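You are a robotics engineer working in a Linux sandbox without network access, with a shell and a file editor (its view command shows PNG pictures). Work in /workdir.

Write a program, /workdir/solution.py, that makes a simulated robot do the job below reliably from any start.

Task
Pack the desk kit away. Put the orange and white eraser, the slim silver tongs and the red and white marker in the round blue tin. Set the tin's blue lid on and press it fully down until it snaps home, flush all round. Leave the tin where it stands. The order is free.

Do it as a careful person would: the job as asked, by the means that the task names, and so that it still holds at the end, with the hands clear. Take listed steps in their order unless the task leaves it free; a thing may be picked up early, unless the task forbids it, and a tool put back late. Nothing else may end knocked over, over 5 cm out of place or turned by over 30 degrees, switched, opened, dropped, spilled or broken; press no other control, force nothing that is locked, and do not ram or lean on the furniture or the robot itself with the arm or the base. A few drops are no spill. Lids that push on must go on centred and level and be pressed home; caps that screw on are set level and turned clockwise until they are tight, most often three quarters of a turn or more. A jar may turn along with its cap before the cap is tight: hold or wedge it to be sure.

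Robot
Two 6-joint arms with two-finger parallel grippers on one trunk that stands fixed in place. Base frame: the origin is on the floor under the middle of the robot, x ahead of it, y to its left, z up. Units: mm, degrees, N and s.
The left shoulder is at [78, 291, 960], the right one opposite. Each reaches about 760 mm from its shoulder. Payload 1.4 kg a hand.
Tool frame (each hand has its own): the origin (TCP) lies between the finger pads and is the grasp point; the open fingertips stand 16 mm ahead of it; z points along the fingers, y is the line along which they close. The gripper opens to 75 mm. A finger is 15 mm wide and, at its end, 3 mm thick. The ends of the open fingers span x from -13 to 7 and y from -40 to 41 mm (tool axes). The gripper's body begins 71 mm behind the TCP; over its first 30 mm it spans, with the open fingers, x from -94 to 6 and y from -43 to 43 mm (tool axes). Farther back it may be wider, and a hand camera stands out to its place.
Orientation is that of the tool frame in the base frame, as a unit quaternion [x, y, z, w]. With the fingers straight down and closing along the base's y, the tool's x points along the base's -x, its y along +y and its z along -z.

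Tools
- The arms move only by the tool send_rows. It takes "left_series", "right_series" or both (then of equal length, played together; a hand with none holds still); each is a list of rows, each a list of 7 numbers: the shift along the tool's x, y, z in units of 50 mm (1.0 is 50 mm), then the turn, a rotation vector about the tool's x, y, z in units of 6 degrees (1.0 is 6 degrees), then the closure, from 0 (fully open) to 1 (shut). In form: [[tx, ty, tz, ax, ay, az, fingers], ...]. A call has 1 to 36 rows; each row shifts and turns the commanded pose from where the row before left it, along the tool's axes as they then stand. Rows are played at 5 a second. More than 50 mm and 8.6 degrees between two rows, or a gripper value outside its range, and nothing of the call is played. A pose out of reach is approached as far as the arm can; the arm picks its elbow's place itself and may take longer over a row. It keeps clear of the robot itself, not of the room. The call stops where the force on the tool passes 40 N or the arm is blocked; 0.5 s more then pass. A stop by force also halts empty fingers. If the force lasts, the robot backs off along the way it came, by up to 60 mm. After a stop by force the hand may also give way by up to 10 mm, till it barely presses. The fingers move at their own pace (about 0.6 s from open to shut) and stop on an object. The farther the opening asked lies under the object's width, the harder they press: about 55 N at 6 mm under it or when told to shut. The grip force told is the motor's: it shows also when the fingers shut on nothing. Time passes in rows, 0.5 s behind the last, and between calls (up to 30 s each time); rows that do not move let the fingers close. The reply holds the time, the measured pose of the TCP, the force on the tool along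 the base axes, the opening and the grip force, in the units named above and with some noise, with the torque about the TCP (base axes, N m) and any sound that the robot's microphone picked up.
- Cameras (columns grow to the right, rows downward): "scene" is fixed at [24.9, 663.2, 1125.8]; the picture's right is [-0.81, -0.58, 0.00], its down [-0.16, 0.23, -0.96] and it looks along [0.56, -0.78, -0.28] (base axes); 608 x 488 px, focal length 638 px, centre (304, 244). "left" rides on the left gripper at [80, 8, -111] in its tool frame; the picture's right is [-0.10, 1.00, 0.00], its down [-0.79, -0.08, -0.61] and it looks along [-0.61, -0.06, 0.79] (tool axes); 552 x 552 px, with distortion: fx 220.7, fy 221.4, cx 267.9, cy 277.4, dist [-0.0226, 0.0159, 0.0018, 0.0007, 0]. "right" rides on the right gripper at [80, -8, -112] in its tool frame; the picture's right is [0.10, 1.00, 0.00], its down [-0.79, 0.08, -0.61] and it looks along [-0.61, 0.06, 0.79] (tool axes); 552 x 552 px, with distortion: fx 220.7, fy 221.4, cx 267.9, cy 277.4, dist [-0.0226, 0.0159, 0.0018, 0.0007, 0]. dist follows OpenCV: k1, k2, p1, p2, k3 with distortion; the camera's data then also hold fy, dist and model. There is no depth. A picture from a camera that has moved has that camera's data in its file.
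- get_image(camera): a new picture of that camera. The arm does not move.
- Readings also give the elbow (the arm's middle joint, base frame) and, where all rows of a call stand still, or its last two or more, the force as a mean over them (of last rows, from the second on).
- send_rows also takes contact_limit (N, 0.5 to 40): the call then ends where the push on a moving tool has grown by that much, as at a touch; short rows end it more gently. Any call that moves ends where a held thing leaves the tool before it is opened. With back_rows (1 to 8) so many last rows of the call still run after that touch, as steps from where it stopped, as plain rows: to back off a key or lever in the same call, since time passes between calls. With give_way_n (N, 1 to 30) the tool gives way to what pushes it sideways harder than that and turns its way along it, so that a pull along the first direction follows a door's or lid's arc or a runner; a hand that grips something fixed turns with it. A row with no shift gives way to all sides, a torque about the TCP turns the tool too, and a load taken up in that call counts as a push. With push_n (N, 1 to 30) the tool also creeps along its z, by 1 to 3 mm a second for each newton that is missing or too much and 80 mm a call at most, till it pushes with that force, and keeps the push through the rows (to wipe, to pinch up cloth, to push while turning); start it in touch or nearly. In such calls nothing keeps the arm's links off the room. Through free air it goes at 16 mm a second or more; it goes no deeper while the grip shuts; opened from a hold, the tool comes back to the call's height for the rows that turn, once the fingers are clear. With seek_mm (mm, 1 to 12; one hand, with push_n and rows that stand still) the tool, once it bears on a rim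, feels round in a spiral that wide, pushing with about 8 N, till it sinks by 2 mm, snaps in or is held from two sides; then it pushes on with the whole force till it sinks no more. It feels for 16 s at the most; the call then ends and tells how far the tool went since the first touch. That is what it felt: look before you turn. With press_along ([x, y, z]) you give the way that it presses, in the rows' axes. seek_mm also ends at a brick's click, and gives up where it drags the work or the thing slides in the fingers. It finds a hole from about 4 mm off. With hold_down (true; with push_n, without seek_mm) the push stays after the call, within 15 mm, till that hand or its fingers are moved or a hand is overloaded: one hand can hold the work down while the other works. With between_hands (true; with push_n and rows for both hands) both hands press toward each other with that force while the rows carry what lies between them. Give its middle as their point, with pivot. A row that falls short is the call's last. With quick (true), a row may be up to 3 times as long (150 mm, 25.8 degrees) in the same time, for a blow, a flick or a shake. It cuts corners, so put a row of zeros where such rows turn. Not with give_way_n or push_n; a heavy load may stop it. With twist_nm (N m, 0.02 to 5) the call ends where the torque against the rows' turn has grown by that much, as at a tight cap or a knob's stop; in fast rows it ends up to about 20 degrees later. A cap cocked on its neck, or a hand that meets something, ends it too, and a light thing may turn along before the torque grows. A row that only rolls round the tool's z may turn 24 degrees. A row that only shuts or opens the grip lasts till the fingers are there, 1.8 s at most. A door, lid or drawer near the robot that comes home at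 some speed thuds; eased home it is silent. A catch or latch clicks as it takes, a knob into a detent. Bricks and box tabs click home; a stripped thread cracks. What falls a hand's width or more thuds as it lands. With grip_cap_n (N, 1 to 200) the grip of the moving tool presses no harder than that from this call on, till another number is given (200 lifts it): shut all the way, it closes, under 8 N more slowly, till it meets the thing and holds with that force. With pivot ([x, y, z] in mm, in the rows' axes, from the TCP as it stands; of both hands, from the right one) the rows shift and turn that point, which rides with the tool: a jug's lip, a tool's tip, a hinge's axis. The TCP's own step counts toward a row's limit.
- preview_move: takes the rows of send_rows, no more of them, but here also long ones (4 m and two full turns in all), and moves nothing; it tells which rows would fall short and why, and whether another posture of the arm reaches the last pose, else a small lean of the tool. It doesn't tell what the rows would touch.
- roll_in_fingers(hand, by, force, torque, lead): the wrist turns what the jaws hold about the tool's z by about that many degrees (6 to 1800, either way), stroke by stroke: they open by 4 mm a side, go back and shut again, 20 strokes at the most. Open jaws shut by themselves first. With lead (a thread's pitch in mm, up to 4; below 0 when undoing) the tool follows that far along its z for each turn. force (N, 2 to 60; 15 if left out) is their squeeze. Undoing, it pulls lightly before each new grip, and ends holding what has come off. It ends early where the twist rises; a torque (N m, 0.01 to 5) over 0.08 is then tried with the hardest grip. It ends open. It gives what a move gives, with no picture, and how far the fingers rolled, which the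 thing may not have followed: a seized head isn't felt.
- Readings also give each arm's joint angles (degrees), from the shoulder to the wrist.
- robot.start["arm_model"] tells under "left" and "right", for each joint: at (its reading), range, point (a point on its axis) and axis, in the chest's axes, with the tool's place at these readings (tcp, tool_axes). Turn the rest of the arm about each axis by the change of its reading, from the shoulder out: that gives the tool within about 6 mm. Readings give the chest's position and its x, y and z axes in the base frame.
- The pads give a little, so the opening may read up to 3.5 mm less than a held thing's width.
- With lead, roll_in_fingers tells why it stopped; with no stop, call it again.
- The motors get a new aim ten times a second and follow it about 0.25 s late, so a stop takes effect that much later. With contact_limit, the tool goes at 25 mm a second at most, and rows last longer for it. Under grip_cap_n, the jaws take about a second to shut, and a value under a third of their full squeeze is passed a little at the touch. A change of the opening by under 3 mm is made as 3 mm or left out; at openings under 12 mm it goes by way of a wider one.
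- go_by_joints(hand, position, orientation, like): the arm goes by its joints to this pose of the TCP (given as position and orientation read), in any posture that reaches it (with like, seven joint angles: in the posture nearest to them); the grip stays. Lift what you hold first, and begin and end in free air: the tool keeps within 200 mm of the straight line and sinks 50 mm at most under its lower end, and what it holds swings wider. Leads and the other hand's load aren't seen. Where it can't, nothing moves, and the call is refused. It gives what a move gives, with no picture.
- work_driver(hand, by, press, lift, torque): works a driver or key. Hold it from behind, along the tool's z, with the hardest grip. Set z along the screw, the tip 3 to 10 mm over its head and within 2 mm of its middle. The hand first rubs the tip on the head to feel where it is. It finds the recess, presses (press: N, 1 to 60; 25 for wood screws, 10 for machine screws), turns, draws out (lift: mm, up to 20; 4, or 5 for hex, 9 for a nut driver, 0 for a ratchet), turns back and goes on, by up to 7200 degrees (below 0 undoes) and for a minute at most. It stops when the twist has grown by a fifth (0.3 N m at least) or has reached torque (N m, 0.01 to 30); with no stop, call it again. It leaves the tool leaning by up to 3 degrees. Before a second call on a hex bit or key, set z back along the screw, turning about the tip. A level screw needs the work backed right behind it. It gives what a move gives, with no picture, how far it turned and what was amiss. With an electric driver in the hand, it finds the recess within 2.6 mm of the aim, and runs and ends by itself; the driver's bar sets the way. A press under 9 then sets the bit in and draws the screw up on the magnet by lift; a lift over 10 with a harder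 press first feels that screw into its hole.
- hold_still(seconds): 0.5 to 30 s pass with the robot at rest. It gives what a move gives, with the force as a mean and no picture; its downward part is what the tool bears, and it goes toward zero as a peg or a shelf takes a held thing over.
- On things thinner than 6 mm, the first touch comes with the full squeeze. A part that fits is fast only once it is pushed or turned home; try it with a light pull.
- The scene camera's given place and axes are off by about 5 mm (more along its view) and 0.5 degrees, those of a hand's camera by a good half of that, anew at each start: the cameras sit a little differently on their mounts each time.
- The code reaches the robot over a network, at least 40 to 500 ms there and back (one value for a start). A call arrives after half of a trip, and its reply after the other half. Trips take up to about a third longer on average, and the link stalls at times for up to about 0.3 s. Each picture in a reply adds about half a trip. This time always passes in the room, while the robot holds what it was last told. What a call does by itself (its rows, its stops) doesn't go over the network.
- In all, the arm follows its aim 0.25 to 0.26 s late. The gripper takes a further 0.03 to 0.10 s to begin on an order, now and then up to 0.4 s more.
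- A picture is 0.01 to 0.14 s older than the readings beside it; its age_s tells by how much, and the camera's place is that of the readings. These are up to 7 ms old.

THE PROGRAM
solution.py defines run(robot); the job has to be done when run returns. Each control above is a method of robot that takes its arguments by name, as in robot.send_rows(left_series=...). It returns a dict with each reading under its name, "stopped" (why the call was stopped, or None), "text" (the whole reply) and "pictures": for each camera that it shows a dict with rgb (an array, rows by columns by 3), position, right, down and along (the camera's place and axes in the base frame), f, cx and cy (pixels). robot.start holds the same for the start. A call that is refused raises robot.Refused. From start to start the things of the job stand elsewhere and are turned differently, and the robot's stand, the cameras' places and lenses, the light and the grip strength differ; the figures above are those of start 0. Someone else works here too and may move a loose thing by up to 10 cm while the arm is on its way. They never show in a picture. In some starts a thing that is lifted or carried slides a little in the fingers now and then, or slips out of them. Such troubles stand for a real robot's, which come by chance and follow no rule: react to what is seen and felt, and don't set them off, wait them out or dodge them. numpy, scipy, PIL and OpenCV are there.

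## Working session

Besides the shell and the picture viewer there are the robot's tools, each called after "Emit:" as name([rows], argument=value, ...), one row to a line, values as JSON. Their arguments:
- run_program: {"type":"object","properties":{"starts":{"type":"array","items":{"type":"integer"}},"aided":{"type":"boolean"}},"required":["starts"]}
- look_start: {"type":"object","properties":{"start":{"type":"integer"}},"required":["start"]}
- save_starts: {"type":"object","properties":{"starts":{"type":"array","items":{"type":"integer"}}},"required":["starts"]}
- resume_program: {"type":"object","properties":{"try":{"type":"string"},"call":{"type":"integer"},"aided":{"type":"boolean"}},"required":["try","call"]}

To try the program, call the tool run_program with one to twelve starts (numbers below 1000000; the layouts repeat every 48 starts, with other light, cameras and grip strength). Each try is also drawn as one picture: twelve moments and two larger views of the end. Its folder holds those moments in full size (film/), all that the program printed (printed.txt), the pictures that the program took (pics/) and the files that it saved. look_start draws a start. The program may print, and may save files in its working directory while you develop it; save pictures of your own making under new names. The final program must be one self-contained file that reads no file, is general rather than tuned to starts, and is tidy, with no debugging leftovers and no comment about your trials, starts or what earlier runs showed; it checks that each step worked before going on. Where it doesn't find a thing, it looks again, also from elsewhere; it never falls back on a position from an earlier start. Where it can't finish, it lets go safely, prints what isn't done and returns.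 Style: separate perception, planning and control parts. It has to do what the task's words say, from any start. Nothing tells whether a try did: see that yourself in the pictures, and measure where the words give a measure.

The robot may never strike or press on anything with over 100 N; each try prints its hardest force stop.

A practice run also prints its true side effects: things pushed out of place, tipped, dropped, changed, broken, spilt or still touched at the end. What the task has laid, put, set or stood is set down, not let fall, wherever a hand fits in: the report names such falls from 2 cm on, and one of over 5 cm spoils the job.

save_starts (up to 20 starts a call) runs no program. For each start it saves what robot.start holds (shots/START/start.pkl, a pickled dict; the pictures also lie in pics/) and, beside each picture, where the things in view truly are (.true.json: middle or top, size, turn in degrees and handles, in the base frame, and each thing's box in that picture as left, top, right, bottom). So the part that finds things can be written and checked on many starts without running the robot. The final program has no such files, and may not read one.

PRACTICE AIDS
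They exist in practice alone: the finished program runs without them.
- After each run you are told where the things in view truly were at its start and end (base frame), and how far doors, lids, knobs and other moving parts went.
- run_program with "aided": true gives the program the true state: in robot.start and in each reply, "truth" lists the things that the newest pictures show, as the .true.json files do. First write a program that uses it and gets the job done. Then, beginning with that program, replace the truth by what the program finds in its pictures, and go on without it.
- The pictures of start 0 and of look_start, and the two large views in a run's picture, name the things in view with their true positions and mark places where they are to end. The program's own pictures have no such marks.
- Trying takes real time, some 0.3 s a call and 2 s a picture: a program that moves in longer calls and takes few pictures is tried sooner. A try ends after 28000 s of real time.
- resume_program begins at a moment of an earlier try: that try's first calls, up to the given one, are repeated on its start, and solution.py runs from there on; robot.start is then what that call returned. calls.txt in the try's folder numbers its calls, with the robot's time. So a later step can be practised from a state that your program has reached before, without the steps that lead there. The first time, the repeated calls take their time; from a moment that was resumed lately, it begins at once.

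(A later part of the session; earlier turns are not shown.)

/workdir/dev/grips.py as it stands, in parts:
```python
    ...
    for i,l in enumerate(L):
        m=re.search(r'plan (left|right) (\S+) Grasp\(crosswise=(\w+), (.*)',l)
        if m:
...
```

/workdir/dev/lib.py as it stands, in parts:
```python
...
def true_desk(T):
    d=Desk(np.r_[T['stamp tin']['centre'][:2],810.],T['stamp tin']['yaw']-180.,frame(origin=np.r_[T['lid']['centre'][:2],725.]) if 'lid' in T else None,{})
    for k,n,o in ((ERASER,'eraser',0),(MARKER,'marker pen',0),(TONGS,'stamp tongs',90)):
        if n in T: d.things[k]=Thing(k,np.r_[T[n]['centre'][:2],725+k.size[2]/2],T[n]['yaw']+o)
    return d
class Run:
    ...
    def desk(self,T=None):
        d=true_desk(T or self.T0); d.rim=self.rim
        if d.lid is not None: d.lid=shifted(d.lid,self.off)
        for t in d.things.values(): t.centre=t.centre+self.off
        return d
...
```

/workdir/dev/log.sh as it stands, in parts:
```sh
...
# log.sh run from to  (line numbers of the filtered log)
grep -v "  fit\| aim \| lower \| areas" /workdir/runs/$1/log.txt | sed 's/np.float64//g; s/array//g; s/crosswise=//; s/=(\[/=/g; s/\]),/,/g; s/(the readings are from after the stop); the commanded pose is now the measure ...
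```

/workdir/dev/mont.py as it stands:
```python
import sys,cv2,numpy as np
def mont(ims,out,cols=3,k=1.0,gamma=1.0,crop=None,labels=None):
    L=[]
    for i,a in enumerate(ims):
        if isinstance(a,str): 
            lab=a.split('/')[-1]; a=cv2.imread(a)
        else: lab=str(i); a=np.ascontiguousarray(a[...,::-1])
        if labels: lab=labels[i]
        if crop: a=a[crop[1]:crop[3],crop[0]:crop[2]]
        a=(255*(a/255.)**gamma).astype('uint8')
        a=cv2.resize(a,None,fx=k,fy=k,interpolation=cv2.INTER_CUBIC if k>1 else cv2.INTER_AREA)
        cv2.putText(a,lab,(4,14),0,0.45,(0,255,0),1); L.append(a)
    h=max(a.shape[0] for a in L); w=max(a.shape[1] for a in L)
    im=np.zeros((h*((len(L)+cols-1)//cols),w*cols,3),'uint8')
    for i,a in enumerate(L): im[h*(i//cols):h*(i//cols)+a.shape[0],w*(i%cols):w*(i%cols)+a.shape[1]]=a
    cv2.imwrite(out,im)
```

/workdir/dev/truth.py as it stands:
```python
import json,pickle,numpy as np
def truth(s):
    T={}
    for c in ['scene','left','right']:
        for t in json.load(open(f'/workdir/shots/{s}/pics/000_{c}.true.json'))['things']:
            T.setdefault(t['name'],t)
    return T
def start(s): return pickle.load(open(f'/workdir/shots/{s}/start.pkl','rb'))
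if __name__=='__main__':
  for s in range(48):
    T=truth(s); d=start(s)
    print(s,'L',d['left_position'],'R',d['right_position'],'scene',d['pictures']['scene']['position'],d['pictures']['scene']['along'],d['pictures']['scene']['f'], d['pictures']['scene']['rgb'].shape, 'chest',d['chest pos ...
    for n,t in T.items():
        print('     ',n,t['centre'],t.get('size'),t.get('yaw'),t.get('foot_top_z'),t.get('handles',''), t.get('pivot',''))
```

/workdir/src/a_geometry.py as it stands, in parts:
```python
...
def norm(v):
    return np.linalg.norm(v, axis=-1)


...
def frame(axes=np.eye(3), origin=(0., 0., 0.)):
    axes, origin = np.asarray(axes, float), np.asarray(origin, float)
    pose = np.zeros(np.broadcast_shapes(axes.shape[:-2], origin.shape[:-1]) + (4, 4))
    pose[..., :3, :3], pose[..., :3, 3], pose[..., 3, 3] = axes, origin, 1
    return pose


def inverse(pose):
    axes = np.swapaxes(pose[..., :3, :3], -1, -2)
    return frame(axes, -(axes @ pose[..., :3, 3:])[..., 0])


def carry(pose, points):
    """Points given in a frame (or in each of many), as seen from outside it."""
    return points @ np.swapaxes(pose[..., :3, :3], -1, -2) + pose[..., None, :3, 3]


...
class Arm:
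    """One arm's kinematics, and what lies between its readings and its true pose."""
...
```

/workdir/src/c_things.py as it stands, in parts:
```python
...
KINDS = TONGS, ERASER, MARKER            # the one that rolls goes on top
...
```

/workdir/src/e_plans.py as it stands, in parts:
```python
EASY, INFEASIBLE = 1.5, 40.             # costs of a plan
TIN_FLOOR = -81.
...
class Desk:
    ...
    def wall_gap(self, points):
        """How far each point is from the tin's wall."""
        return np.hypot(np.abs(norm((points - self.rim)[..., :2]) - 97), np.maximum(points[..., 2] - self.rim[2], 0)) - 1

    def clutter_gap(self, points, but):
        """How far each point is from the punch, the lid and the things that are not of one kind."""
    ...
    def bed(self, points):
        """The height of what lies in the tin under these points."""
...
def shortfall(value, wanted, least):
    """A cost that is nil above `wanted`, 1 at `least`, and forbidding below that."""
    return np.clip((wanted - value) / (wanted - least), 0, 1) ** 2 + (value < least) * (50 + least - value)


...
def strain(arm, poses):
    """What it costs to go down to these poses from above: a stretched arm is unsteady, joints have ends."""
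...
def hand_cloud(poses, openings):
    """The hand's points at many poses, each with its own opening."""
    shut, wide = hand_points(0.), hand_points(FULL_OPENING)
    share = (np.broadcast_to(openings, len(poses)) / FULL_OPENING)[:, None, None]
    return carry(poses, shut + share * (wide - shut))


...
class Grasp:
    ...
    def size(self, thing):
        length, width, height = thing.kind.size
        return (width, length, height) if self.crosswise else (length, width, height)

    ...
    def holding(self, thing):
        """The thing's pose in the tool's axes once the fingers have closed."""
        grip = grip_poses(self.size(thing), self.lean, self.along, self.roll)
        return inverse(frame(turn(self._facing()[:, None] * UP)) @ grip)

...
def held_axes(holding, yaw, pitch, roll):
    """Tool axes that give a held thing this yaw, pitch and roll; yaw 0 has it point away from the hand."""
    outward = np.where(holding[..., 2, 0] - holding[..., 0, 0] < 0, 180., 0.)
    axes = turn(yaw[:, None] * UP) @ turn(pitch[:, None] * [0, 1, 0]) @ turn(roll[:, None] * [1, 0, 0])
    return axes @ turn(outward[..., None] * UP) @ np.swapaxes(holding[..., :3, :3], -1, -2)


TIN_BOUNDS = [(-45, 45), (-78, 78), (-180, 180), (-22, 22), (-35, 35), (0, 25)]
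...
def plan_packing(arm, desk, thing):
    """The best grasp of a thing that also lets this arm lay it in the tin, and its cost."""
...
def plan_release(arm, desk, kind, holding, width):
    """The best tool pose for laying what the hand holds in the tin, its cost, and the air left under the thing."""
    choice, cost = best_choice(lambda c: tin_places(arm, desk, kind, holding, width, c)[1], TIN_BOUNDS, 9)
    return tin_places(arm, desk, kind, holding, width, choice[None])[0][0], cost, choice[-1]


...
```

View /workdir/runs/033_start249/film.png

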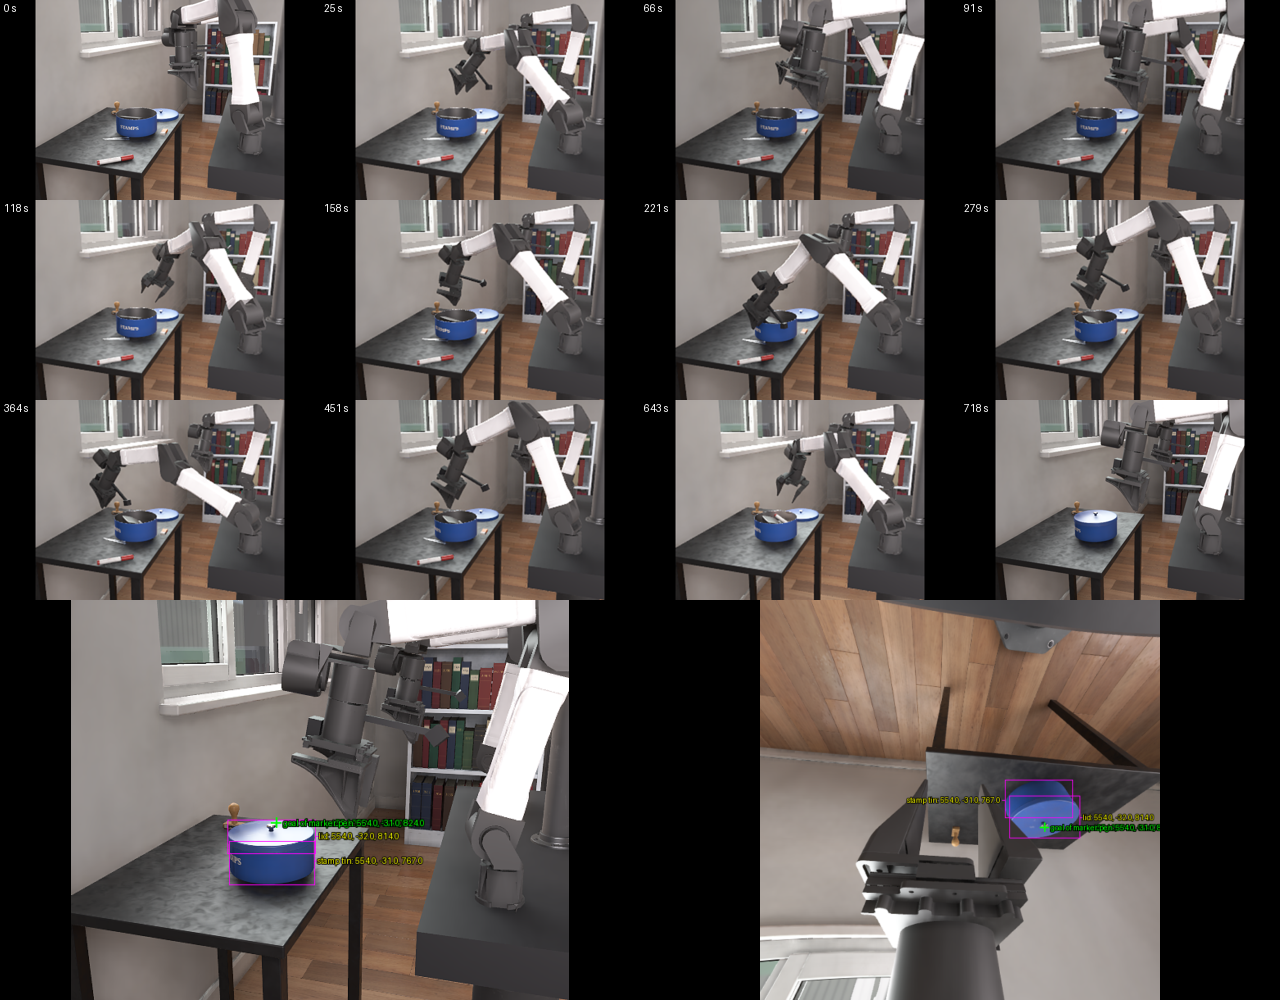

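```bash
cd /workdir && for s in 329 335 328 323; do echo == $s; grep -v "  fit\| aim \| areas" runs/033_start$s/log.txt | grep "release\|lower\|truth set\|inside\|plan \|truth held\|shift" | sed 's/np.float64//g; s/array//g; s/crosswise=//; s/=(\[/=/g; s/\]),/,/g; s/true-model(out,left,up) //' | cut -c1-170 | grep -v "lid"; done
```

```text
== 329
[120 #76] plan left 2.13 Grasp(False, lean=40.8, along=2.8, roll=2.1, skew=2.5, side=1., margin=10.8]))
[120 #76] plan right 2.89 Grasp(False, lean=44.7, along=6.7, roll=-2.8, skew=0.6, side=-0.4, margin=12.2]))
[150 #90]    truth held tongs [2.  0.2 0.3] tilt 1 model tilt 1.11 z [773.0, 775.0]
[150 #90] release 1.36 air 0.13 [-17.4 -35.3 -30. ]
[162 #95] lower -6.0 [-0.7  0.  -1. ]
[164 #96] lower 2.0 [ 0.2  1.1 -0.5]
[166 #97] lower 10.0 [-1.4  2.3 -5.8]
[167 #98] lower 18.0 [ -5.2   4.9 -13.6]
[167 #99]    truth set tongs [1.2 1.8 0.4] tilt 19 model tilt 24.95 z [760.0, 787.0]
[185 #109]    inside stamp tongs [ -9. -42. -42.] yaw 80.0 tilt 0 [767.0, 770.0] (seen)
[185 #109] plan right 3.14 Grasp(False, lean=43.5, along=8., roll=-2.4, skew=3.5, side=-0.2, margin=7.8]))
[185 #109] plan left 2.1 Grasp(False, lean=43.4, along=3., roll=2.5, skew=8.7, side=0.2, margin=13.6]))
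[215 #122]    truth held eraser [-0.1  5.1 -2.9] tilt 1 model tilt 0.68 z [770.0, 783.0]
[215 #122] release 1.36 air 0.0 [-18.7 -36.1 -23.5]
[225 #126] lower -6.0 [ 1.3 -0.7 -0.4]
[226 #127] lower 2.0 [ 0.1  1.  -3.6]
[228 #128] lower 10.0 [ -4.2   3.7 -11. ]
[228 #129]    truth set eraser [ 0.2 -1.3 -2.8] tilt 21 model tilt 21.96 z [769.0, 802.0]
[246 #139]    inside eraser [-14. -69. -75.] yaw 173.0 tilt 180 [729.0, 741.0] (seen)
[246 #139]    inside stamp tongs [ -9. -42. -42.] yaw 80.0 tilt 0 [767.0, 770.0] (seen)
[246 #139] plan left 2.12 Grasp(False, lean=43.2, along=-3.3, roll=-9.8, skew=1., side=-0.4, margin=11.2]))
[246 #139] plan right 171.35 Grasp(False, lean=55., along=-58.5, roll=20., skew=1.6, side=-0.5, margin=8.]))
[272 #154]    truth held marker [-1.7 -6.9 -2.3] tilt 1 model tilt 0.54 z [769.0, 789.0]
[272 #154] release 1.31 air 0.0 [ -2.4 -37.2 -23.7]
[284 #159] lower -6.0 [1.4 0.3 2.6]
[285 #160] lower 2.0 [-1.6  0.6 -4.7]
[287 #161] lower 10.0 [ -3.7   1.7 -12.7]
[287 #162]    truth set marker [-1.8 -1.6 -0.9] tilt 18 model tilt 19.5 z [760.0, 818.0]
[305 #172]    inside marker pen [  0. -58. -58.] yaw 1.0 tilt 18 [739.0, 765.0] (seen)
[305 #172]    inside eraser [-14. -74. -75.] yaw 172.0 tilt 180 [729.0, 741.0] (seen)
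[305 #172]    inside stamp tongs [ -9. -59. -80.] yaw 83.0 tilt 0 [729.0, 732.0] (seen)
== 335
[116 #76] plan left 1.14 Grasp(False, lean=42.9, along=3.7, roll=0.1, skew=0.5, side=0.5, margin=13.6]))
[142 #90]    truth held tongs [ 3.7 -1.  -0.4] tilt 0 model tilt 0.24 z [772.0, 775.0]
[142 #90] release 0.72 air 0.0 [ -6.2 -35.9 -30. ]
[153 #95] lower -6.0 [ 3.6 -1.9  2.5]
[154 #96] lower 2.0 [ 1.8 -1.  -0.2]
[156 #97] lower 10.0 [-0.   1.5 -5.8]
[158 #98] lower 18.0 [ -2.2   2.8 -10.2]
[158 #99]    truth set tongs [3.3 1.3 0.2] tilt 14 model tilt 18.39 z [766.0, 774.0]
[174 #109]    inside stamp tongs [ -0. -40. -42.] yaw 83.0 tilt 0 [767.0, 770.0] (seen)
[174 #109] plan left 1.32 Grasp(False, lean=43.2, along=3., roll=-2.6, skew=2.2, side=-0.5, margin=10.4]))
[196 #120]    truth held eraser [ 1.5  1.  -2.1] tilt 0 model tilt 1.04 z [773.0, 784.0]
[196 #120] release 0.89 air 0.0 [-18.  -35.9 -25.1]
[205 #124] lower -6.0 [ 1.5 -0.7 -0.1]
[206 #125] lower 2.0 [ 0.7  0.9 -1.5]
[208 #126] lower 10.0 [-2.1  2.5 -8.6]
[210 #127] lower 18.0 [ -5.8   5.3 -15.7]
[210 #128]    truth set eraser [ 0.7 -1.9  0. ] tilt 15 model tilt 14.09 z [769.0, 797.0]
[228 #138]    inside eraser [-16.7 -65.6 -75. ] yaw 1.0 tilt 180 [729.0, 741.0] (seen)
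[228 #138]    inside stamp tongs [  2.  -40.1 -42. ] yaw 84.0 tilt 0 [767.0, 770.0] (seen)
[228 #138] plan left 7.26 Grasp(False, lean=44.9, along=25.9, roll=-20., skew=-25., side=0.2, margin=5.7]))
[228 #138] plan right 185.68 Grasp(False, lean=55., along=-58.5, roll=-20., skew=-12.4, side=0.2, margin=10.8]))
[228 #138] shift 1.53 4.51 [-49.7   9.2   0. ] 53.36
[263 #155] plan left 2.12 Grasp(False, lean=41.4, along=14.6, roll=-15.7, skew=-14.1, side=1., margin=11.9]))
[263 #155] plan right 176.56 Grasp(False, lean=55., along=-58.5, roll=-19.9, skew=-8.3, side=0.5, margin=6.2]))
[284 #167]    truth held marker [-0.4 -3.6 -2.1] tilt 19 model tilt 1.29 z [762.0, 787.0]
[284 #167] release 0.7 air 0.0 [ -0.5 -37.3 -26.9]
[299 #175] lower -6.0 [-0.3 -1.5 -1.6]
[300 #176] lower 2.0 [-0.5  0.6 -6.3]
[303 #177] lower 10.0 [ -4.1   2.9 -12.2]
[303 #178]    truth set marker [-1.6  0.3  0.6] tilt 14 model tilt 16.61 z [764.0, 805.0]
[320 #188]    inside marker pen [  4.1 -33.1 -32. ] yaw 178.0 tilt 28 [763.0, 794.0] (seen)
[320 #188]    inside eraser [-16.7 -65.6 -75. ] yaw 1.0 tilt 180 [729.0, 741.0] (seen)
[320 #188]    inside stamp tongs [  3.8 -44.1 -42. ] yaw 82.0 tilt 0 [767.0, 770.0] (seen)
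== 328
[102 #76] plan left 3.99 Grasp(False, lean=42.3, along=-10.7, roll=-3.5, skew=-1.6, side=-0.3, margin=11.8]))
[102 #76] plan right 177.84 Grasp(False, lean=55., along=19.8, roll=-7., skew=-11., side=0.4, margin=10.9]))
[126 #89]    truth held tongs [-1.7 -3.  -2.9] tilt 2 model tilt 0.69 z [775.0, 778.0]
[126 #89] release 3.18 air 0.0 [  0.6 -35.  -21.7]
[140 #97] lower -6.0 [-1.1  1.2 -6.6]
[142 #98] lower 2.0 [-0.7  0.8 -3.4]
[143 #99] lower 10.0 [-1.   1.3 -7.8]
[145 #100] lower 18.0 [ -3.    3.5 -15.3]
[145 #101]    truth set tongs [ 0.8  0.  -2.2] tilt 34 model tilt 33.58 z [760.0, 805.0]
[160 #111]    inside stamp tongs [  7. -65. -76.] yaw -176.0 tilt 90 [727.0, 740.0] (seen)
[170 #117]    inside stamp tongs [  7. -65. -76.] yaw -176.0 tilt 90 [727.0, 740.0] (seen)
[247 #169] plan right 1.87 Grasp(False, lean=40., along=-1.9, roll=-5.4, skew=-1., side=0.8, margin=11.7]))
[247 #169] plan left 5.69 Grasp(False, lean=45., along=-6., roll=11.3, skew=15.2, side=-0.6, margin=10.]))
[275 #182]    truth held eraser [-1.  -2.1 -1. ] tilt 2 model tilt 0.38 z [774.0, 787.0]
[275 #182] release 1.21 air 0.69 [ -3.6 -34.8 -23.8]
[286 #188] lower -6.0 [ 0.3 -0.2 -3. ]
[287 #189] lower 2.0 [-1.5 -0.6 -4.4]
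[289 #190] lower 10.0 [ -5.3  -0.7 -12.5]
[289 #191]    truth set eraser [-1.4  1.3 -0.6] tilt 15 model tilt 14.6 z [775.0, 802.0]
[311 #203]    inside eraser [  3. -75. -70.] yaw -176.0 tilt 148 [729.0, 751.0] (seen)
[311 #203]    inside stamp tongs [  6. -62. -76.] yaw -178.0 tilt 90 [727.0, 740.0] (seen)
[311 #203] plan left 4.47 Grasp(False, lean=43.4, along=-9.8, roll=-11.8, skew=-6.3, side=0.4, margin=14.]))
[311 #203] plan right 171.27 Grasp(False, lean=55., along=-58.5, roll=20., skew=-5.2, side=0.9, margin=11.1]))
[327 #213] plan left 4.5 Grasp(False, lean=43.3, along=-9.3, roll=-7.9, skew=4.3, side=0.9, margin=7.6]))
[327 #213] plan right 5.37 Grasp(False, lean=46.6, along=-58.5, roll=17.7, skew=-6.1, side=0.4, margin=11.]))
[345 #225]    truth held marker [-0.3 -3.8 -3.2] tilt 2 model tilt 0.75 z [773.0, 792.0]
[345 #225] release 3.42 air 3.2 [ -3.7 -33.4 -16.2]
[355 #229] lower -6.0 [-0.9  0.3 -2.6]
[356 #230] lower 2.0 [-0.6 -0.5 -4.3]
[358 #231] lower 10.0 [-1.8  3.2 -7.3]
[360 #232] lower 18.0 [ -3.1   3.5 -14.3]
[360 #233]    truth set marker [ 2.1 -0.1 -1.9] tilt 27 model tilt 29.45 z [753.0, 825.0]
[376 #243]    inside marker pen [  1. -58. -59.] yaw -179.0 tilt 157 [739.0, 764.0] (seen)
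[376 #243]    inside eraser [  3. -75. -70.] yaw -176.0 tilt 148 [729.0, 750.0] (seen)
[376 #243]    inside stamp tongs [  6. -62. -76.] yaw -178.0 tilt 90 [727.0, 740.0] (seen)
== 323
[106 #76] plan left 1.73 Grasp(False, lean=43.9, along=0.1, roll=-1., skew=-0.3, side=0.3, margin=11.9]))
[106 #76] plan right 189.18 Grasp(False, lean=55., along=-50.7, roll=5.9, skew=11., side=0.8, margin=7.6]))
[127 #87]    truth held tongs [-6.5 -2.9 -2.1] tilt 1 model tilt 0.24 z [768.0, 772.0]
[127 #87] release 1.25 air 0.0 [ -7.5 -36.1 -28.8]
[139 #92] lower -6.0 [-2.  -0.  -4.3]
[140 #93] lower 2.0 [-1.1 -0.3 -1.7]
[142 #94] lower 10.0 [-3.   1.  -7.8]
[144 #95] lower 18.0 [ -5.1   2.5 -12.8]
[144 #96]    truth set tongs [-5.  -1.1 -0.1] tilt 25 model tilt 27.39 z [762.0, 786.0]
[160 #106]    inside stamp tongs [ -6.  -38.9 -42. ] yaw 85.0 tilt 0 [767.0, 770.0] (seen)
[160 #106] plan right 3.19 Grasp(False, lean=43.1, along=10.9, roll=-1.5, skew=-1.6, side=0.8, margin=11.8]))
[160 #106] plan left 4.42 Grasp(False, lean=45.1, along=8.2, roll=-14., skew=-25., side=0.4, margin=13.1]))
[190 #121]    truth held eraser [-0.7 -0.6  2. ] tilt 1 model tilt 0.74 z [773.0, 786.0]
[190 #121] release 2.68 air 2.62 [-15.3 -33.2 -23.2]
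[199 #125] lower -6.0 [-0.9 -0.3 -1.5]
[200 #126] lower 2.0 [-0.8 -0.3 -1.8]
[202 #127] lower 10.0 [-2.6 -0.6 -7.9]
[204 #128] lower 18.0 [ -7.2  -0.1 -17.2]
[204 #129]    truth set eraser [-0.2  0.4  0.9] tilt 22 model tilt 21.64 z [770.0, 805.0]
[228 #141]    inside eraser [ -5.1 -40.9 -32. ] yaw -172.0 tilt 3 [771.0, 786.0] (seen)
[228 #141]    inside stamp tongs [ -5.  -39.9 -42. ] yaw 86.0 tilt 0 [767.0, 770.0] (seen)
[228 #141] plan left 2.93 Grasp(False, lean=43., along=-2.1, roll=-12.7, skew=-13.7, side=0.4, margin=8.1]))
[228 #141] plan right 172.14 Grasp(False, lean=55., along=-58.5, roll=19.8, skew=-15.1, side=0.3, margin=7.7]))
[247 #153]    truth held marker [-3.3 -2.7 -2.3] tilt 0 model tilt 0.17 z [768.0, 787.0]
[247 #153] release 1.42 air 0.0 [ -2.5 -36.8 -23.3]
[256 #157] lower -6.0 [ -3.8   1.  -10.3]
[256 #158]    truth set marker [-2.1  1.9 -1.7] tilt 18 model tilt 18.93 z [772.0, 830.0]
[271 #168]    inside marker pen [  0.1 -33.  -18. ] yaw 170.0 tilt 18 [777.0, 808.0] (seen)
[271 #168]    inside eraser [ -1.1 -43.  -32. ] yaw -172.0 tilt 3 [771.0, 786.0] (seen)
[271 #168]    inside stamp tongs [ -5.  -39.9 -42. ] yaw 86.0 tilt 0 [767.0, 770.0] (seen)
```

```bash
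cd /workdir; cat dev/tops.py; ls runs/033_start329 runs/033_start329/pics | head -80
```

```text
import sys,glob,re
for pat in sys.argv[1:]:
  for d in sorted(glob.glob('/workdir/runs/'+pat)):
    last={}
    for l in open(d+'/log.txt'):
        m=re.search(r'inside (marker|eraser|stamp)[a-z ]*\[(.*?)\] yaw (\S+) tilt (\S+) \[(\S+), (\S+)\]',l)
        if m: last[m.group(1)[0]]=(m.group(2).split(),float(m.group(6)))
    print(d.split('start')[-1],' '.join(f"{k}:y{float(v[0][1]):.0f},top{v[1]:.0f}" for k,v in last.items()),end=' | ')
runs/033_start329:
calls.txt
film
film.png
log.pkl
log.txt
pics
printed.txt
solution.py

runs/033_start329/pics:
000_left.json
000_left.png
000_right.json
000_right.png
000_scene.json
000_scene.png
006_left.json
006_left.png
010_left.json
010_left.png
013_left.json
013_left.png
017_left.json
017_left.png
020_left.json
020_left.png
024_left.json
024_left.png
028_left.json
028_left.png
031_left.json
031_left.png
035_left.json
035_left.png
038_left.json
038_left.png
042_left.json
042_left.png
049_right.json
049_right.png
052_right.json
052_right.png
056_right.json
056_right.png
060_right.json
060_right.png
063_right.json
063_right.png
067_right.json
067_right.png
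071_right.json
071_right.png
074_right.json
074_right.png
078_right.json
078_right.png
081_right.json
081_right.png
086_scene.json
086_scene.png
090_left.json
090_left.png
093_left.json
093_left.png
098_left.json
098_left.png
110_left.json
110_left.png
121_left.json
121_left.png
129_left.json
129_left.png
133_left.json
133_left.png
138_left.json
138_left.png
148_left.json
148_left.png
156_left.json
```

```bash
cd /workdir && cat dev/t84.py; cat dev/lib.py; cat runs/033_start329/printed.txt; grep -l "let fall" runs/*/*.txt | head
```

```text
from lib import *
from multiprocessing import Pool
def f(s):
    d=true_desk(truth(s)); out=f'{s:2d}'
    for k in KINDS:
        th=d.things[k]; t0=time.time(); res=[]
        for side in ('left','right'):
            a=Arm(start(s),side); g,c=plan_packing(a,d,th); res.append(c)
            if c<1.5: break
        out+=f' {k.name[0]} '+'/'.join(f'{c:.1f}' for c in res)
        if s==5: out+=f' ({time.time()-t0:.1f}s) {g}'
        del d.things[k]
    return out
if __name__=='__main__':
    with Pool(2) as p: print(' | '.join(p.map(f,range(48))))
import glob,sys,pickle,json,time
sys.path.insert(0,'/workdir/dev')
for _f in sorted(glob.glob('/workdir/src/*.py')): exec(compile(open(_f).read(),_f,'exec'))
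from truth import truth,start
from mont import mont
np.set_printoptions(precision=1,suppress=True,linewidth=200)
def draw(im,uv,col,k=1,closed=True,off=(0,0)):
    cv2.polylines(im,[np.round(((np.clip(uv,-2000,2000)-off+.5)*k-.5)*16).astype(np.int32)],closed,col,1,cv2.LINE_AA,4)
def rpose(d,side): return frame(Rotation.from_quat(d[side+'_orientation']).as_matrix(),d[side+'_position'])
def true_desk(T):
    d=Desk(np.r_[T['stamp tin']['centre'][:2],810.],T['stamp tin']['yaw']-180.,frame(origin=np.r_[T['lid']['centre'][:2],725.]) if 'lid' in T else None,{})
    for k,n,o in ((ERASER,'eraser',0),(MARKER,'marker pen',0),(TONGS,'stamp tongs',90)):
        if n in T: d.things[k]=Thing(k,np.r_[T[n]['centre'][:2],725+k.size[2]/2],T[n]['yaw']+o)
    return d
class Run:
    def __init__(self,path):
        import os
        if not os.path.isdir(path): path='/workdir/runs/'+path
        D=pickle.load(open(path+'/log.pkl','rb')); self.D=D; self.log=D['log']; self.rim=D['rim']; self.name=path.split('/')[-1]
        self.s=int(self.name.split('start')[1]); self.T0=truth(self.s%48)
        self.arms={}
        for side,(e,m) in D['arms'].items():
            a=Arm(D['start'],side); a.errors=e; a.mount_shift=m; self.arms[side]=a
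        self.off=self.rim-np.r_[self.T0['stamp tin']['centre'][:2],810.]
    def view(self,i):
        e=self.log[i]; v=View(develop(e['pic']),self.arms[e['side']],e['q'],e['play'],e['mount'])
        blank_hand(v.camera,shifted(e['mount'],v.arm.mount_shift),e['opening']); return v
    def cam(self,i):
        e=self.log[i]
        if e['side']=='scene':
            c=develop(e['pic']); return c if self.D['scene_pose'] is None else c.at(self.D['scene_pose'])
        return self.view(i).placed()
    def idx(self,tag,side=None): return [i for i,e in enumerate(self.log) if e['tag'].startswith(tag) and (side==e['side'] or side is None and e['side']!='scene')]
    def desk(self,T=None):
        d=true_desk(T or self.T0); d.rim=self.rim
        if d.lid is not None: d.lid=shifted(d.lid,self.off)
        for t in d.things.values(): t.centre=t.centre+self.off
        return d
def runs(pattern): return [Run(p) for p in sorted(glob.glob('/workdir/runs/'+pattern),key=lambda p:(p.split('_')[0],int(p.split('start')[1])))]
def u8(a): return np.clip(a,0,255).astype('uint8')
undone []
```

View /workdir/runs/033_start329/pics/129_left.png

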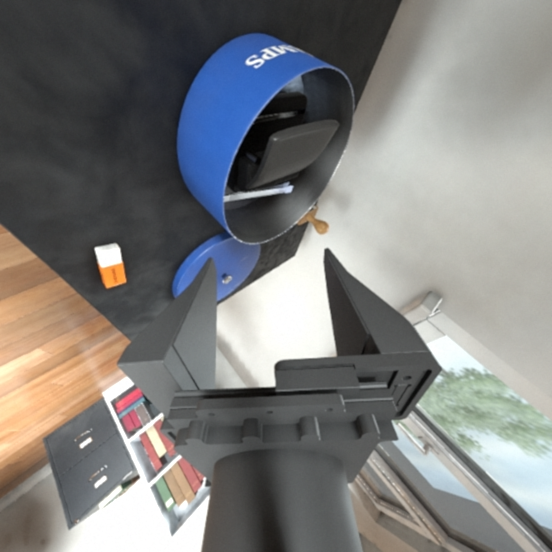

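```bash
cd /workdir/dev && cat > t96.py <<'EOF'
from lib import *
from multiprocessing import Pool
TIN_BOUNDS[:]=[(-85,60),(-85,85),(-180,180),(-45,60),(-50,50),(0,25)]
def tin_places(arm, desk, kind, holding, width, choices):
    x, y, yaw, pitch, roll, air = choices.T
    axes = held_axes(holding, yaw + desk.punch_yaw, pitch, roll)
    centres = carry(desk.punch, np.c_[x, y, 0 * x])
    lying = frame(axes @ holding[..., :3, :3], centres)
    body = carry(lying, kind.points)
    lying[:, 2, 3] += (desk.bed(body) - body[..., 2]).max(1) + air
    poses, body = lying @ inverse(holding), carry(lying, kind.points)
    fall = lying[:, 2, 3] - kind.size[2] / 2 - desk.rim[2] - TIN_FLOOR
    depth = desk.rim[2] - desk.bed(body).max(1)
    cost = (strain(arm, poses) + 4*(fall/40)**2 + air / 10 + 2 * shortfall(depth, 40, 24)
            + 2 * shortfall(96 - norm((body - desk.rim)[..., :2]).max(1), 10, 3)
            + (pitch / 45) ** 2 + .5 * (roll / 40) ** 2)
    worth = cost < INFEASIBLE
    cloud = hand_cloud(poses[worth], width + 8.)
    cost[~worth] += 60
    cost[worth] += (3 * shortfall(desk.wall_gap(cloud).min(1), 12, 3)
                    + shortfall(desk.clutter_gap(cloud, kind).min(1), 3, -2))
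    return poses, cost
def f(s):
    d=true_desk(truth(s)); out=f'{s:2d} tin {d.rim[0]:.0f},{d.rim[1]:.0f} '
    for k in KINDS:
        th=d.things[k]; res=[]
        for side in ('left','right'):
            a=Arm(start(s),side); g,c=plan_packing(a,d,th); res.append((c,side,a,g))
        c,side,a,g=min(res,key=lambda r:r[0]); H=g.holding(th)[0]
        goal,rc,air=plan_release(a,d,k,H,g.size(th)[1]); P=inverse(d.punch)@goal@H
        out+=f'| {k.name[0]} {side[0]} {c:4.1f} xy {P[0,3]:3.0f},{P[1,3]:3.0f} fall {P[2,3]+81-k.size[2]/2:2.0f} p{np.degrees(np.arcsin(abs(P[2,0]))):2.0f} air{air:2.0f} '
        del d.things[k]
    return out
if __name__=='__main__':
    with Pool(2) as p: print('\n'.join(p.map(f,[0,1,2,3,5,6,9,13,20,29,35,36,40,41,44,47])))
EOF
time python3 t96.py
```

```text
 0 tin 605,-50 | t r  0.7 xy  10,-37 fall 45 p 4 air 0 | e r  0.9 xy  10,-37 fall 46 p 7 air 0 | m l  1.2 xy   1,-37 fall 45 p11 air 0 
 1 tin 570,-87 | t r  0.3 xy   9,-37 fall 44 p 4 air 0 | e r  0.8 xy   5,-37 fall 47 p 6 air 0 | m l  1.2 xy  -0,-37 fall 45 p10 air 0 
 2 tin 570,25 | t l  0.5 xy   6,-37 fall 45 p 6 air 0 | e r  0.6 xy   4,-37 fall 45 p 5 air 0 | m l  0.7 xy   0,-37 fall 46 p 6 air 0 
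 3 tin 620,-90 | t l  1.3 xy -17,-36 fall 46 p12 air 0 | e r  0.7 xy   5,-37 fall 46 p 6 air 0 | m l  1.9 xy -12,-36 fall 47 p15 air 0 
 5 tin 392,414 | t l  1.1 xy -16,-32 fall 45 p 7 air 0 | e l  0.7 xy -15,-37 fall 44 p 4 air 0 | m l  0.4 xy   2,-38 fall 43 p 8 air 0 
 6 tin 532,-62 | t l  0.7 xy   9,-37 fall 44 p 4 air 0 | e r  0.5 xy -15,-38 fall 42 p 0 air 0 | m l  0.7 xy   1,-38 fall 46 p 7 air 0 
 9 tin 570,-82 | t l  3.3 xy -15,-36 fall 44 p 7 air 0 | e r  0.7 xy   2,-37 fall 43 p 1 air 0 | m l  1.2 xy  -9,-37 fall 45 p12 air 0 
13 tin 570,68 | t l  0.4 xy   4,-37 fall 46 p 7 air 0 | e l  0.6 xy -25,-38 fall 42 p 1 air 0 | m l  0.9 xy  -0,-37 fall 44 p 8 air 0 
20 tin 656,50 | t l  0.7 xy   4,-36 fall 47 p 7 air 0 | e l  2.1 xy   5,-36 fall 46 p 5 air 0 | m l  2.7 xy   2,-35 fall 43 p 5 air 0 
29 tin 640,0 | t l  2.1 xy   3,-37 fall 47 p 9 air 0 | e r  0.8 xy  -5,-38 fall 47 p 8 air 0 | m l  1.0 xy  -1,-36 fall 47 p12 air 0 
35 tin 709,0 | t l  2.0 xy   2,-36 fall 53 p16 air 0 | e r  2.4 xy  -4,-35 fall 51 p17 air 0 | m l  2.8 xy  -2,-34 fall 51 p19 air 0 
36 tin 570,28 | t l  0.5 xy -11,-36 fall 46 p 4 air 0 | e l  0.7 xy -23,-38 fall 43 p 4 air 0 | m l  2.7 xy  -3,-36 fall 41 p 6 air 0 
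40 tin 717,-50 | t l  4.4 xy  -9,-34 fall 55 p22 air 1 | e r  2.1 xy  -5,-34 fall 51 p14 air 0 | m l  4.9 xy -13,-35 fall 54 p20 air 5 
41 tin 704,0 | t l  2.4 xy -17,-36 fall 47 p17 air 0 | e l  2.1 xy -19,-36 fall 51 p14 air 0 | m l  2.6 xy  -3,-37 fall 51 p18 air 0 
44 tin 570,15 | t l  0.5 xy   4,-37 fall 46 p 6 air 0 | e r  0.5 xy  15,-37 fall 44 p 4 air 0 | m l  0.8 xy  -4,-37 fall 46 p 7 air 0 
47 tin 676,0 | t l  1.2 xy  -7,-37 fall 48 p12 air 0 | e r  1.3 xy   7,-33 fall 51 p11 air 0 | m l  5.2 xy  -5,-37 fall 43 p13 air 0 
real	2m47.880s
user	4m59.759s
sys	0m25.538s
```

```bash
cd /workdir/dev && sed -i 's/^def f(s):/import lib; lib.tin_places=tin_places\ndef f(s):/' t96.py && time python3 t96.py
```

```text
 0 tin 605,-50 | t l  2.8 xy -15,-58 fall 27 p25 air 0 | e l  4.0 xy -16,-60 fall 34 p 9 air 1 | m l  3.8 xy -42,-30 fall 33 p29 air 0 
 1 tin 570,-87 | t r  2.4 xy -30,-51 fall 16 p15 air 0 | e r  3.5 xy -50,-17 fall 31 p 2 air 0 | m l  4.2 xy -40,-28 fall 35 p20 air 0 
 2 tin 570,25 | t l  2.6 xy -13,-57 fall 18 p12 air 1 | e l  2.9 xy  17,-64 fall 23 p13 air 0 | m l  4.4 xy -39,-32 fall 34 p15 air 0 
 3 tin 620,-90 | t l  4.2 xy -22,-52 fall 35 p18 air 0 | e r  3.2 xy  18,-63 fall 29 p 1 air 0 | m l  5.2 xy -28,-38 fall 39 p18 air 0 
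 5 tin 392,414 | t l  2.8 xy -56, -2 fall 26 p24 air 0 | e l  1.8 xy  -8,-61 fall 11 p 1 air 0 | m l  3.1 xy -52,-11 fall 29 p26 air 0 
 6 tin 532,-62 | t l  4.0 xy   3,-59 fall 21 p13 air 0 | e r  2.1 xy  -1,-58 fall 12 p 6 air 1 | m l  3.8 xy -47, -1 fall 29 p27 air 0 
 9 tin 570,-82 | t l  6.6 xy -39,-41 fall 28 p14 air 0 | e r  3.5 xy   6,-59 fall 21 p45 air 0 | m l  3.4 xy -45,-22 fall 30 p28 air 0 
13 tin 570,68 | t l  2.1 xy -25,-56 fall 18 p17 air 0 | e l  3.3 xy -13,-64 fall 19 p36 air 0 | m l  3.9 xy -11,-53 fall 28 p25 air 0 
20 tin 656,50 | t l  3.0 xy -30,-52 fall 25 p24 air 0 | e l  5.3 xy  22,-63 fall 32 p 9 air 2 | m l  6.0 xy -12,-45 fall 36 p 9 air 0 
29 tin 640,0 | t l  5.1 xy -40,-40 fall 30 p15 air 0 | e l  3.8 xy -21,-57 fall 35 p32 air 0 | m l  3.5 xy -45,-23 fall 29 p26 air 0 
35 tin 709,0 | t l  5.3 xy -40,-29 fall 34 p29 air 0 | e r  6.1 xy   3,-58 fall 35 p31 air 1 | m l  7.3 xy  -6,-46 fall 43 p15 air 1 
36 tin 570,28 | t l  2.2 xy -15,-55 fall 21 p20 air 0 | e l  3.3 xy  13,-64 fall 25 p13 air 1 | m l  5.0 xy -45, -5 fall 25 p23 air 0 
40 tin 717,-50 | t l  7.0 xy -36,-32 fall 41 p43 air 0 | e r  6.2 xy   4,-53 fall 39 p24 air 0 | m l 10.2 xy -12,-34 fall 51 p22 air 2 
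41 tin 704,0 | t l  5.6 xy -40,-29 fall 35 p35 air 0 | e r  5.4 xy -10,-56 fall 32 p40 air 1 | m l  5.7 xy -28,-35 fall 40 p27 air 0 
44 tin 570,15 | t l  2.6 xy -15,-57 fall 18 p16 air 0 | e l  3.5 xy  11,-64 fall 20 p 6 air 0 | m l  4.2 xy -10,-52 fall 27 p25 air 0 
47 tin 676,0 | t l  5.2 xy -13,-54 fall 37 p12 air 0 | e r  5.2 xy   9,-54 fall 34 p31 air 0 | m l 11.3 xy -28,-37 fall 39 p15 air 0 
real	2m28.120s
user	4m28.656s
sys	0m21.025s
```

```bash
cd /workdir/dev && cat > falls.py <<'EOF'
import sys,glob,re
import numpy as np
rows={'tongs':[],'eraser':[],'marker':[]}
for pat in sys.argv[1:]:
  for d in sorted(glob.glob('/workdir/runs/'+pat)):
    pend=None; rel=None
    try: L=open(d+'/log.txt').read().split('\n')
    except: continue
    for l in L:
        m=re.search(r'release (\S+) air (\S+) \[(.*?)\]',l)
        if m: rel=[float(x) for x in m.group(3).split()]
        m=re.search(r'truth set (\w+) .* tilt (\S+) model tilt \S+ z \[(\S+), (\S+)\]',l)
        if m and m.group(1)!='lid': pend=(m.group(1),float(m.group(2)),(float(m.group(3))+float(m.group(4)))/2,rel)
        m=re.search(r'inside (marker|eraser|stamp)[a-z ]*\[(.*?)\] yaw (\S+) tilt (\S+) \[(\S+), (\S+)\]',l)
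        if m and pend and {'stamp':'tongs'}.get(m.group(1),m.group(1))==pend[0]:
            p=[float(x) for x in m.group(2).split()]; z=(float(m.group(5))+float(m.group(6)))/2
            rows[pend[0]].append(f"{d.split('/')[-1][1:3]}.{d.split('start')[-1]}:{pend[2]:.0f}-{pend[2]-z:.0f}({p[0]:.0f},{p[1]:.0f},t{float(m.group(4)):.0f})"); pend=None
for k,v in rows.items(): print(k,len(v)); print(' '.join(v))
EOF
python3 falls.py '02[368]_*' '03[13]_*'
```

```text
tongs 53
23.104:774-6(11,-43,t0) 23.105:772-4(-3,-43,t0) 23.106:802-22(9,-39,t0) 23.107:787-54(6,-64,t90) 23.108:778-10(6,-35,t0) 23.131:785-21(-21,-48,t73) 23.136:790-28(-26,-60,t2) 23.143:780-7(-12,-40,t139) 23.96:778-2(-14,-28,t12) 23.97:776-5(-12,-34,t90) 23.98:775-4(0,-37,t66) 26.160:772-3(-4,-39,t0) 26.161:802-36(8,-51,t109) 26.162:774-6(-4,-41,t0) 26.163:783-12(1,-39,t90) 26.164:772-4(-2,-40,t0) 26.165:780-9(-4,-38,t90) 26.166:781-12(7,-39,t0) 26.167:773-4(8,-40,t0) 26.168:770-2(9,-38,t0) 26.169:786-13(-8,-41,t27) 26.170:783-14(5,-40,t0) 26.171:776-5(3,-38,t55) 28.220:780-9(-16,-32,t90) 28.221:770-36(6,-58,t90) 28.222:768-0(2,-41,t0) 28.223:778-44(-29,-61,t90) 28.224:770-1(-7,-39,t0) 28.225:769-0(-6,-40,t0) 28.226:776-8(-12,-37,t0) 28.229:770-1(4,-40,t0) 28.230:772-3(-12,-40,t0) 28.231:770-2(6,-40,t0) 28.234:778-9(-16,-40,t0) 31.291:770-1(-7,-41,t0) 31.293:769-0(-12,-38,t0) 31.294:770-1(8,-38,t0) 31.295:774-2(-2,-42,t176) 31.297:770-1(4,-41,t0) 31.308:771--1(-2,-39,t176) 31.319:773-4(2,-41,t0) 31.323:776-7(-4,-40,t0) 31.324:768-0(14,-41,t0) 31.328:779-46(-1,-66,t90) 31.329:772-3(-11,-39,t0) 31.335:770-36(-2,-63,t90) 33.249:786-42(-30,-58,t90) 33.308:768-0(-1,-40,t0) 33.323:774-6(-6,-39,t0) 33.324:769-0(8,-39,t0) 33.328:782-49(7,-65,t90) 33.329:774-5(-9,-42,t0) 33.335:770-2(-0,-40,t0)
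eraser 55
23.101:790-28(-35,-51,t70) 23.104:782-27(31,-73,t55) 23.105:776-20(1,-72,t54) 23.106:790-2(0,-33,t19) 23.107:792-52(-9,-68,t90) 23.108:792-7(11,-29,t54) 23.131:792-52(-0,-80,t90) 23.136:785-45(-2,-75,t90) 23.143:783-14(-18,-56,t23) 23.96:780-6(2,-43,t0) 23.97:793-32(27,-53,t69) 23.98:781-19(26,-53,t67) 26.160:792-52(6,-78,t90) 26.161:795-4(-3,-41,t1) 26.163:780-7(14,-43,t0) 26.164:780-31(12,-76,t55) 26.165:790-20(-1,-49,t67) 26.166:792-8(9,-30,t53) 26.167:790-50(-10,-82,t90) 26.168:793-53(-5,-82,t90) 26.169:790-7(1,-31,t52) 26.170:791-18(13,-42,t0) 26.171:790-25(-21,-50,t69) 28.220:783-48(-4,-68,t180) 28.221:784-44(7,-75,t152) 28.222:777-42(1,-72,t180) 28.223:787-45(-4,-76,t158) 28.224:785-6(-13,-41,t5) 28.225:776--2(2,-39,t3) 28.226:782-4(4,-40,t4) 28.229:782-4(20,-42,t7) 28.230:787-8(-17,-40,t4) 28.231:777-0(30,-44,t4) 28.234:782-6(15,-41,t8) 28.236:777-37(15,-73,t90) 31.291:781-4(13,-43,t4) 31.293:778-43(1,-68,t180) 31.294:776-36(-4,-76,t90) 31.295:782-5(32,-45,t9) 31.297:778--0(-3,-41,t3) 31.308:782-48(10,-72,t180) 31.319:782-48(1,-72,t180) 31.323:789-54(0,-68,t180) 31.324:776--3(17,-42,t3) 31.328:786-45(2,-76,t143) 31.329:786-51(-26,-66,t180) 31.335:778-44(-12,-75,t180) 33.249:796-56(-39,-68,t90) 33.308:780-2(14,-43,t4) 33.323:788-9(-5,-41,t3) 33.324:777--2(-0,-42,t3) 33.328:788-48(3,-75,t148) 33.329:786-50(-14,-69,t180) 33.335:783-48(-17,-66,t180) 33.345:805-30(-62,-12,t27)
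marker 56
23.101:779-4(5,-41,t18) 23.104:782-6(4,-40,t18) 23.105:782-28(2,-55,t127) 23.106:782-6(1,-38,t0) 23.107:780-4(4,-41,t0) 23.108:782-6(5,-38,t0) 23.131:786-34(-4,-58,t103) 23.136:788-35(2,-58,t160) 23.143:780-27(-2,-58,t126) 23.96:782-31(-5,-56,t166) 23.97:784-8(4,-42,t0) 23.98:780-30(-6,-59,t71) 26.160:782-6(3,-42,t0) 26.161:782-6(4,-39,t18) 26.162:781-28(-2,-58,t156) 26.163:783-30(-0,-58,t107) 26.164:780-30(-8,-60,t144) 26.165:779-3(-0,-43,t0) 26.166:782-6(5,-42,t0) 26.167:782-6(2,-40,t0) 26.168:781-5(-1,-42,t0) 26.169:781-5(8,-42,t0) 26.170:782-6(1,-40,t90) 26.171:784-8(4,-40,t18) 28.220:784-32(-1,-55,t180) 28.221:782-30(3,-58,t130) 28.222:780-30(2,-58,t60) 28.223:776-0(-0,-41,t0) 28.224:796-3(6,-38,t36) 28.225:796-45(0,-58,t153) 28.226:793-1(1,-44,t19) 28.229:790--3(1,-42,t19) 28.230:792-0(-2,-37,t16) 28.231:789-29(-27,-53,t39) 28.234:790-39(-4,-57,t100) 28.236:778-26(0,-57,t81) 31.291:793-0(3,-40,t18) 31.293:779--2(4,-43,t18) 31.294:780-31(1,-58,t116) 31.295:788-27(-16,-58,t25) 31.297:799-48(1,-57,t100) 31.308:778-26(-2,-58,t128) 31.319:782--0(-3,-41,t3) 31.323:787-5(-2,-39,t3) 31.324:790-40(2,-59,t170) 31.328:786-9(-2,-40,t18) 31.329:790-8(6,-41,t18) 31.335:782-30(0,-56,t25) 33.249:790-22(-26,-55,t86) 33.308:792-16(8,-36,t128) 33.323:801-8(0,-33,t18) 33.324:792--1(8,-37,t18) 33.328:789-38(1,-58,t157) 33.329:789-37(0,-58,t18) 33.335:784-6(4,-33,t28) 33.345:804-3(-19,-42,t58)
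```

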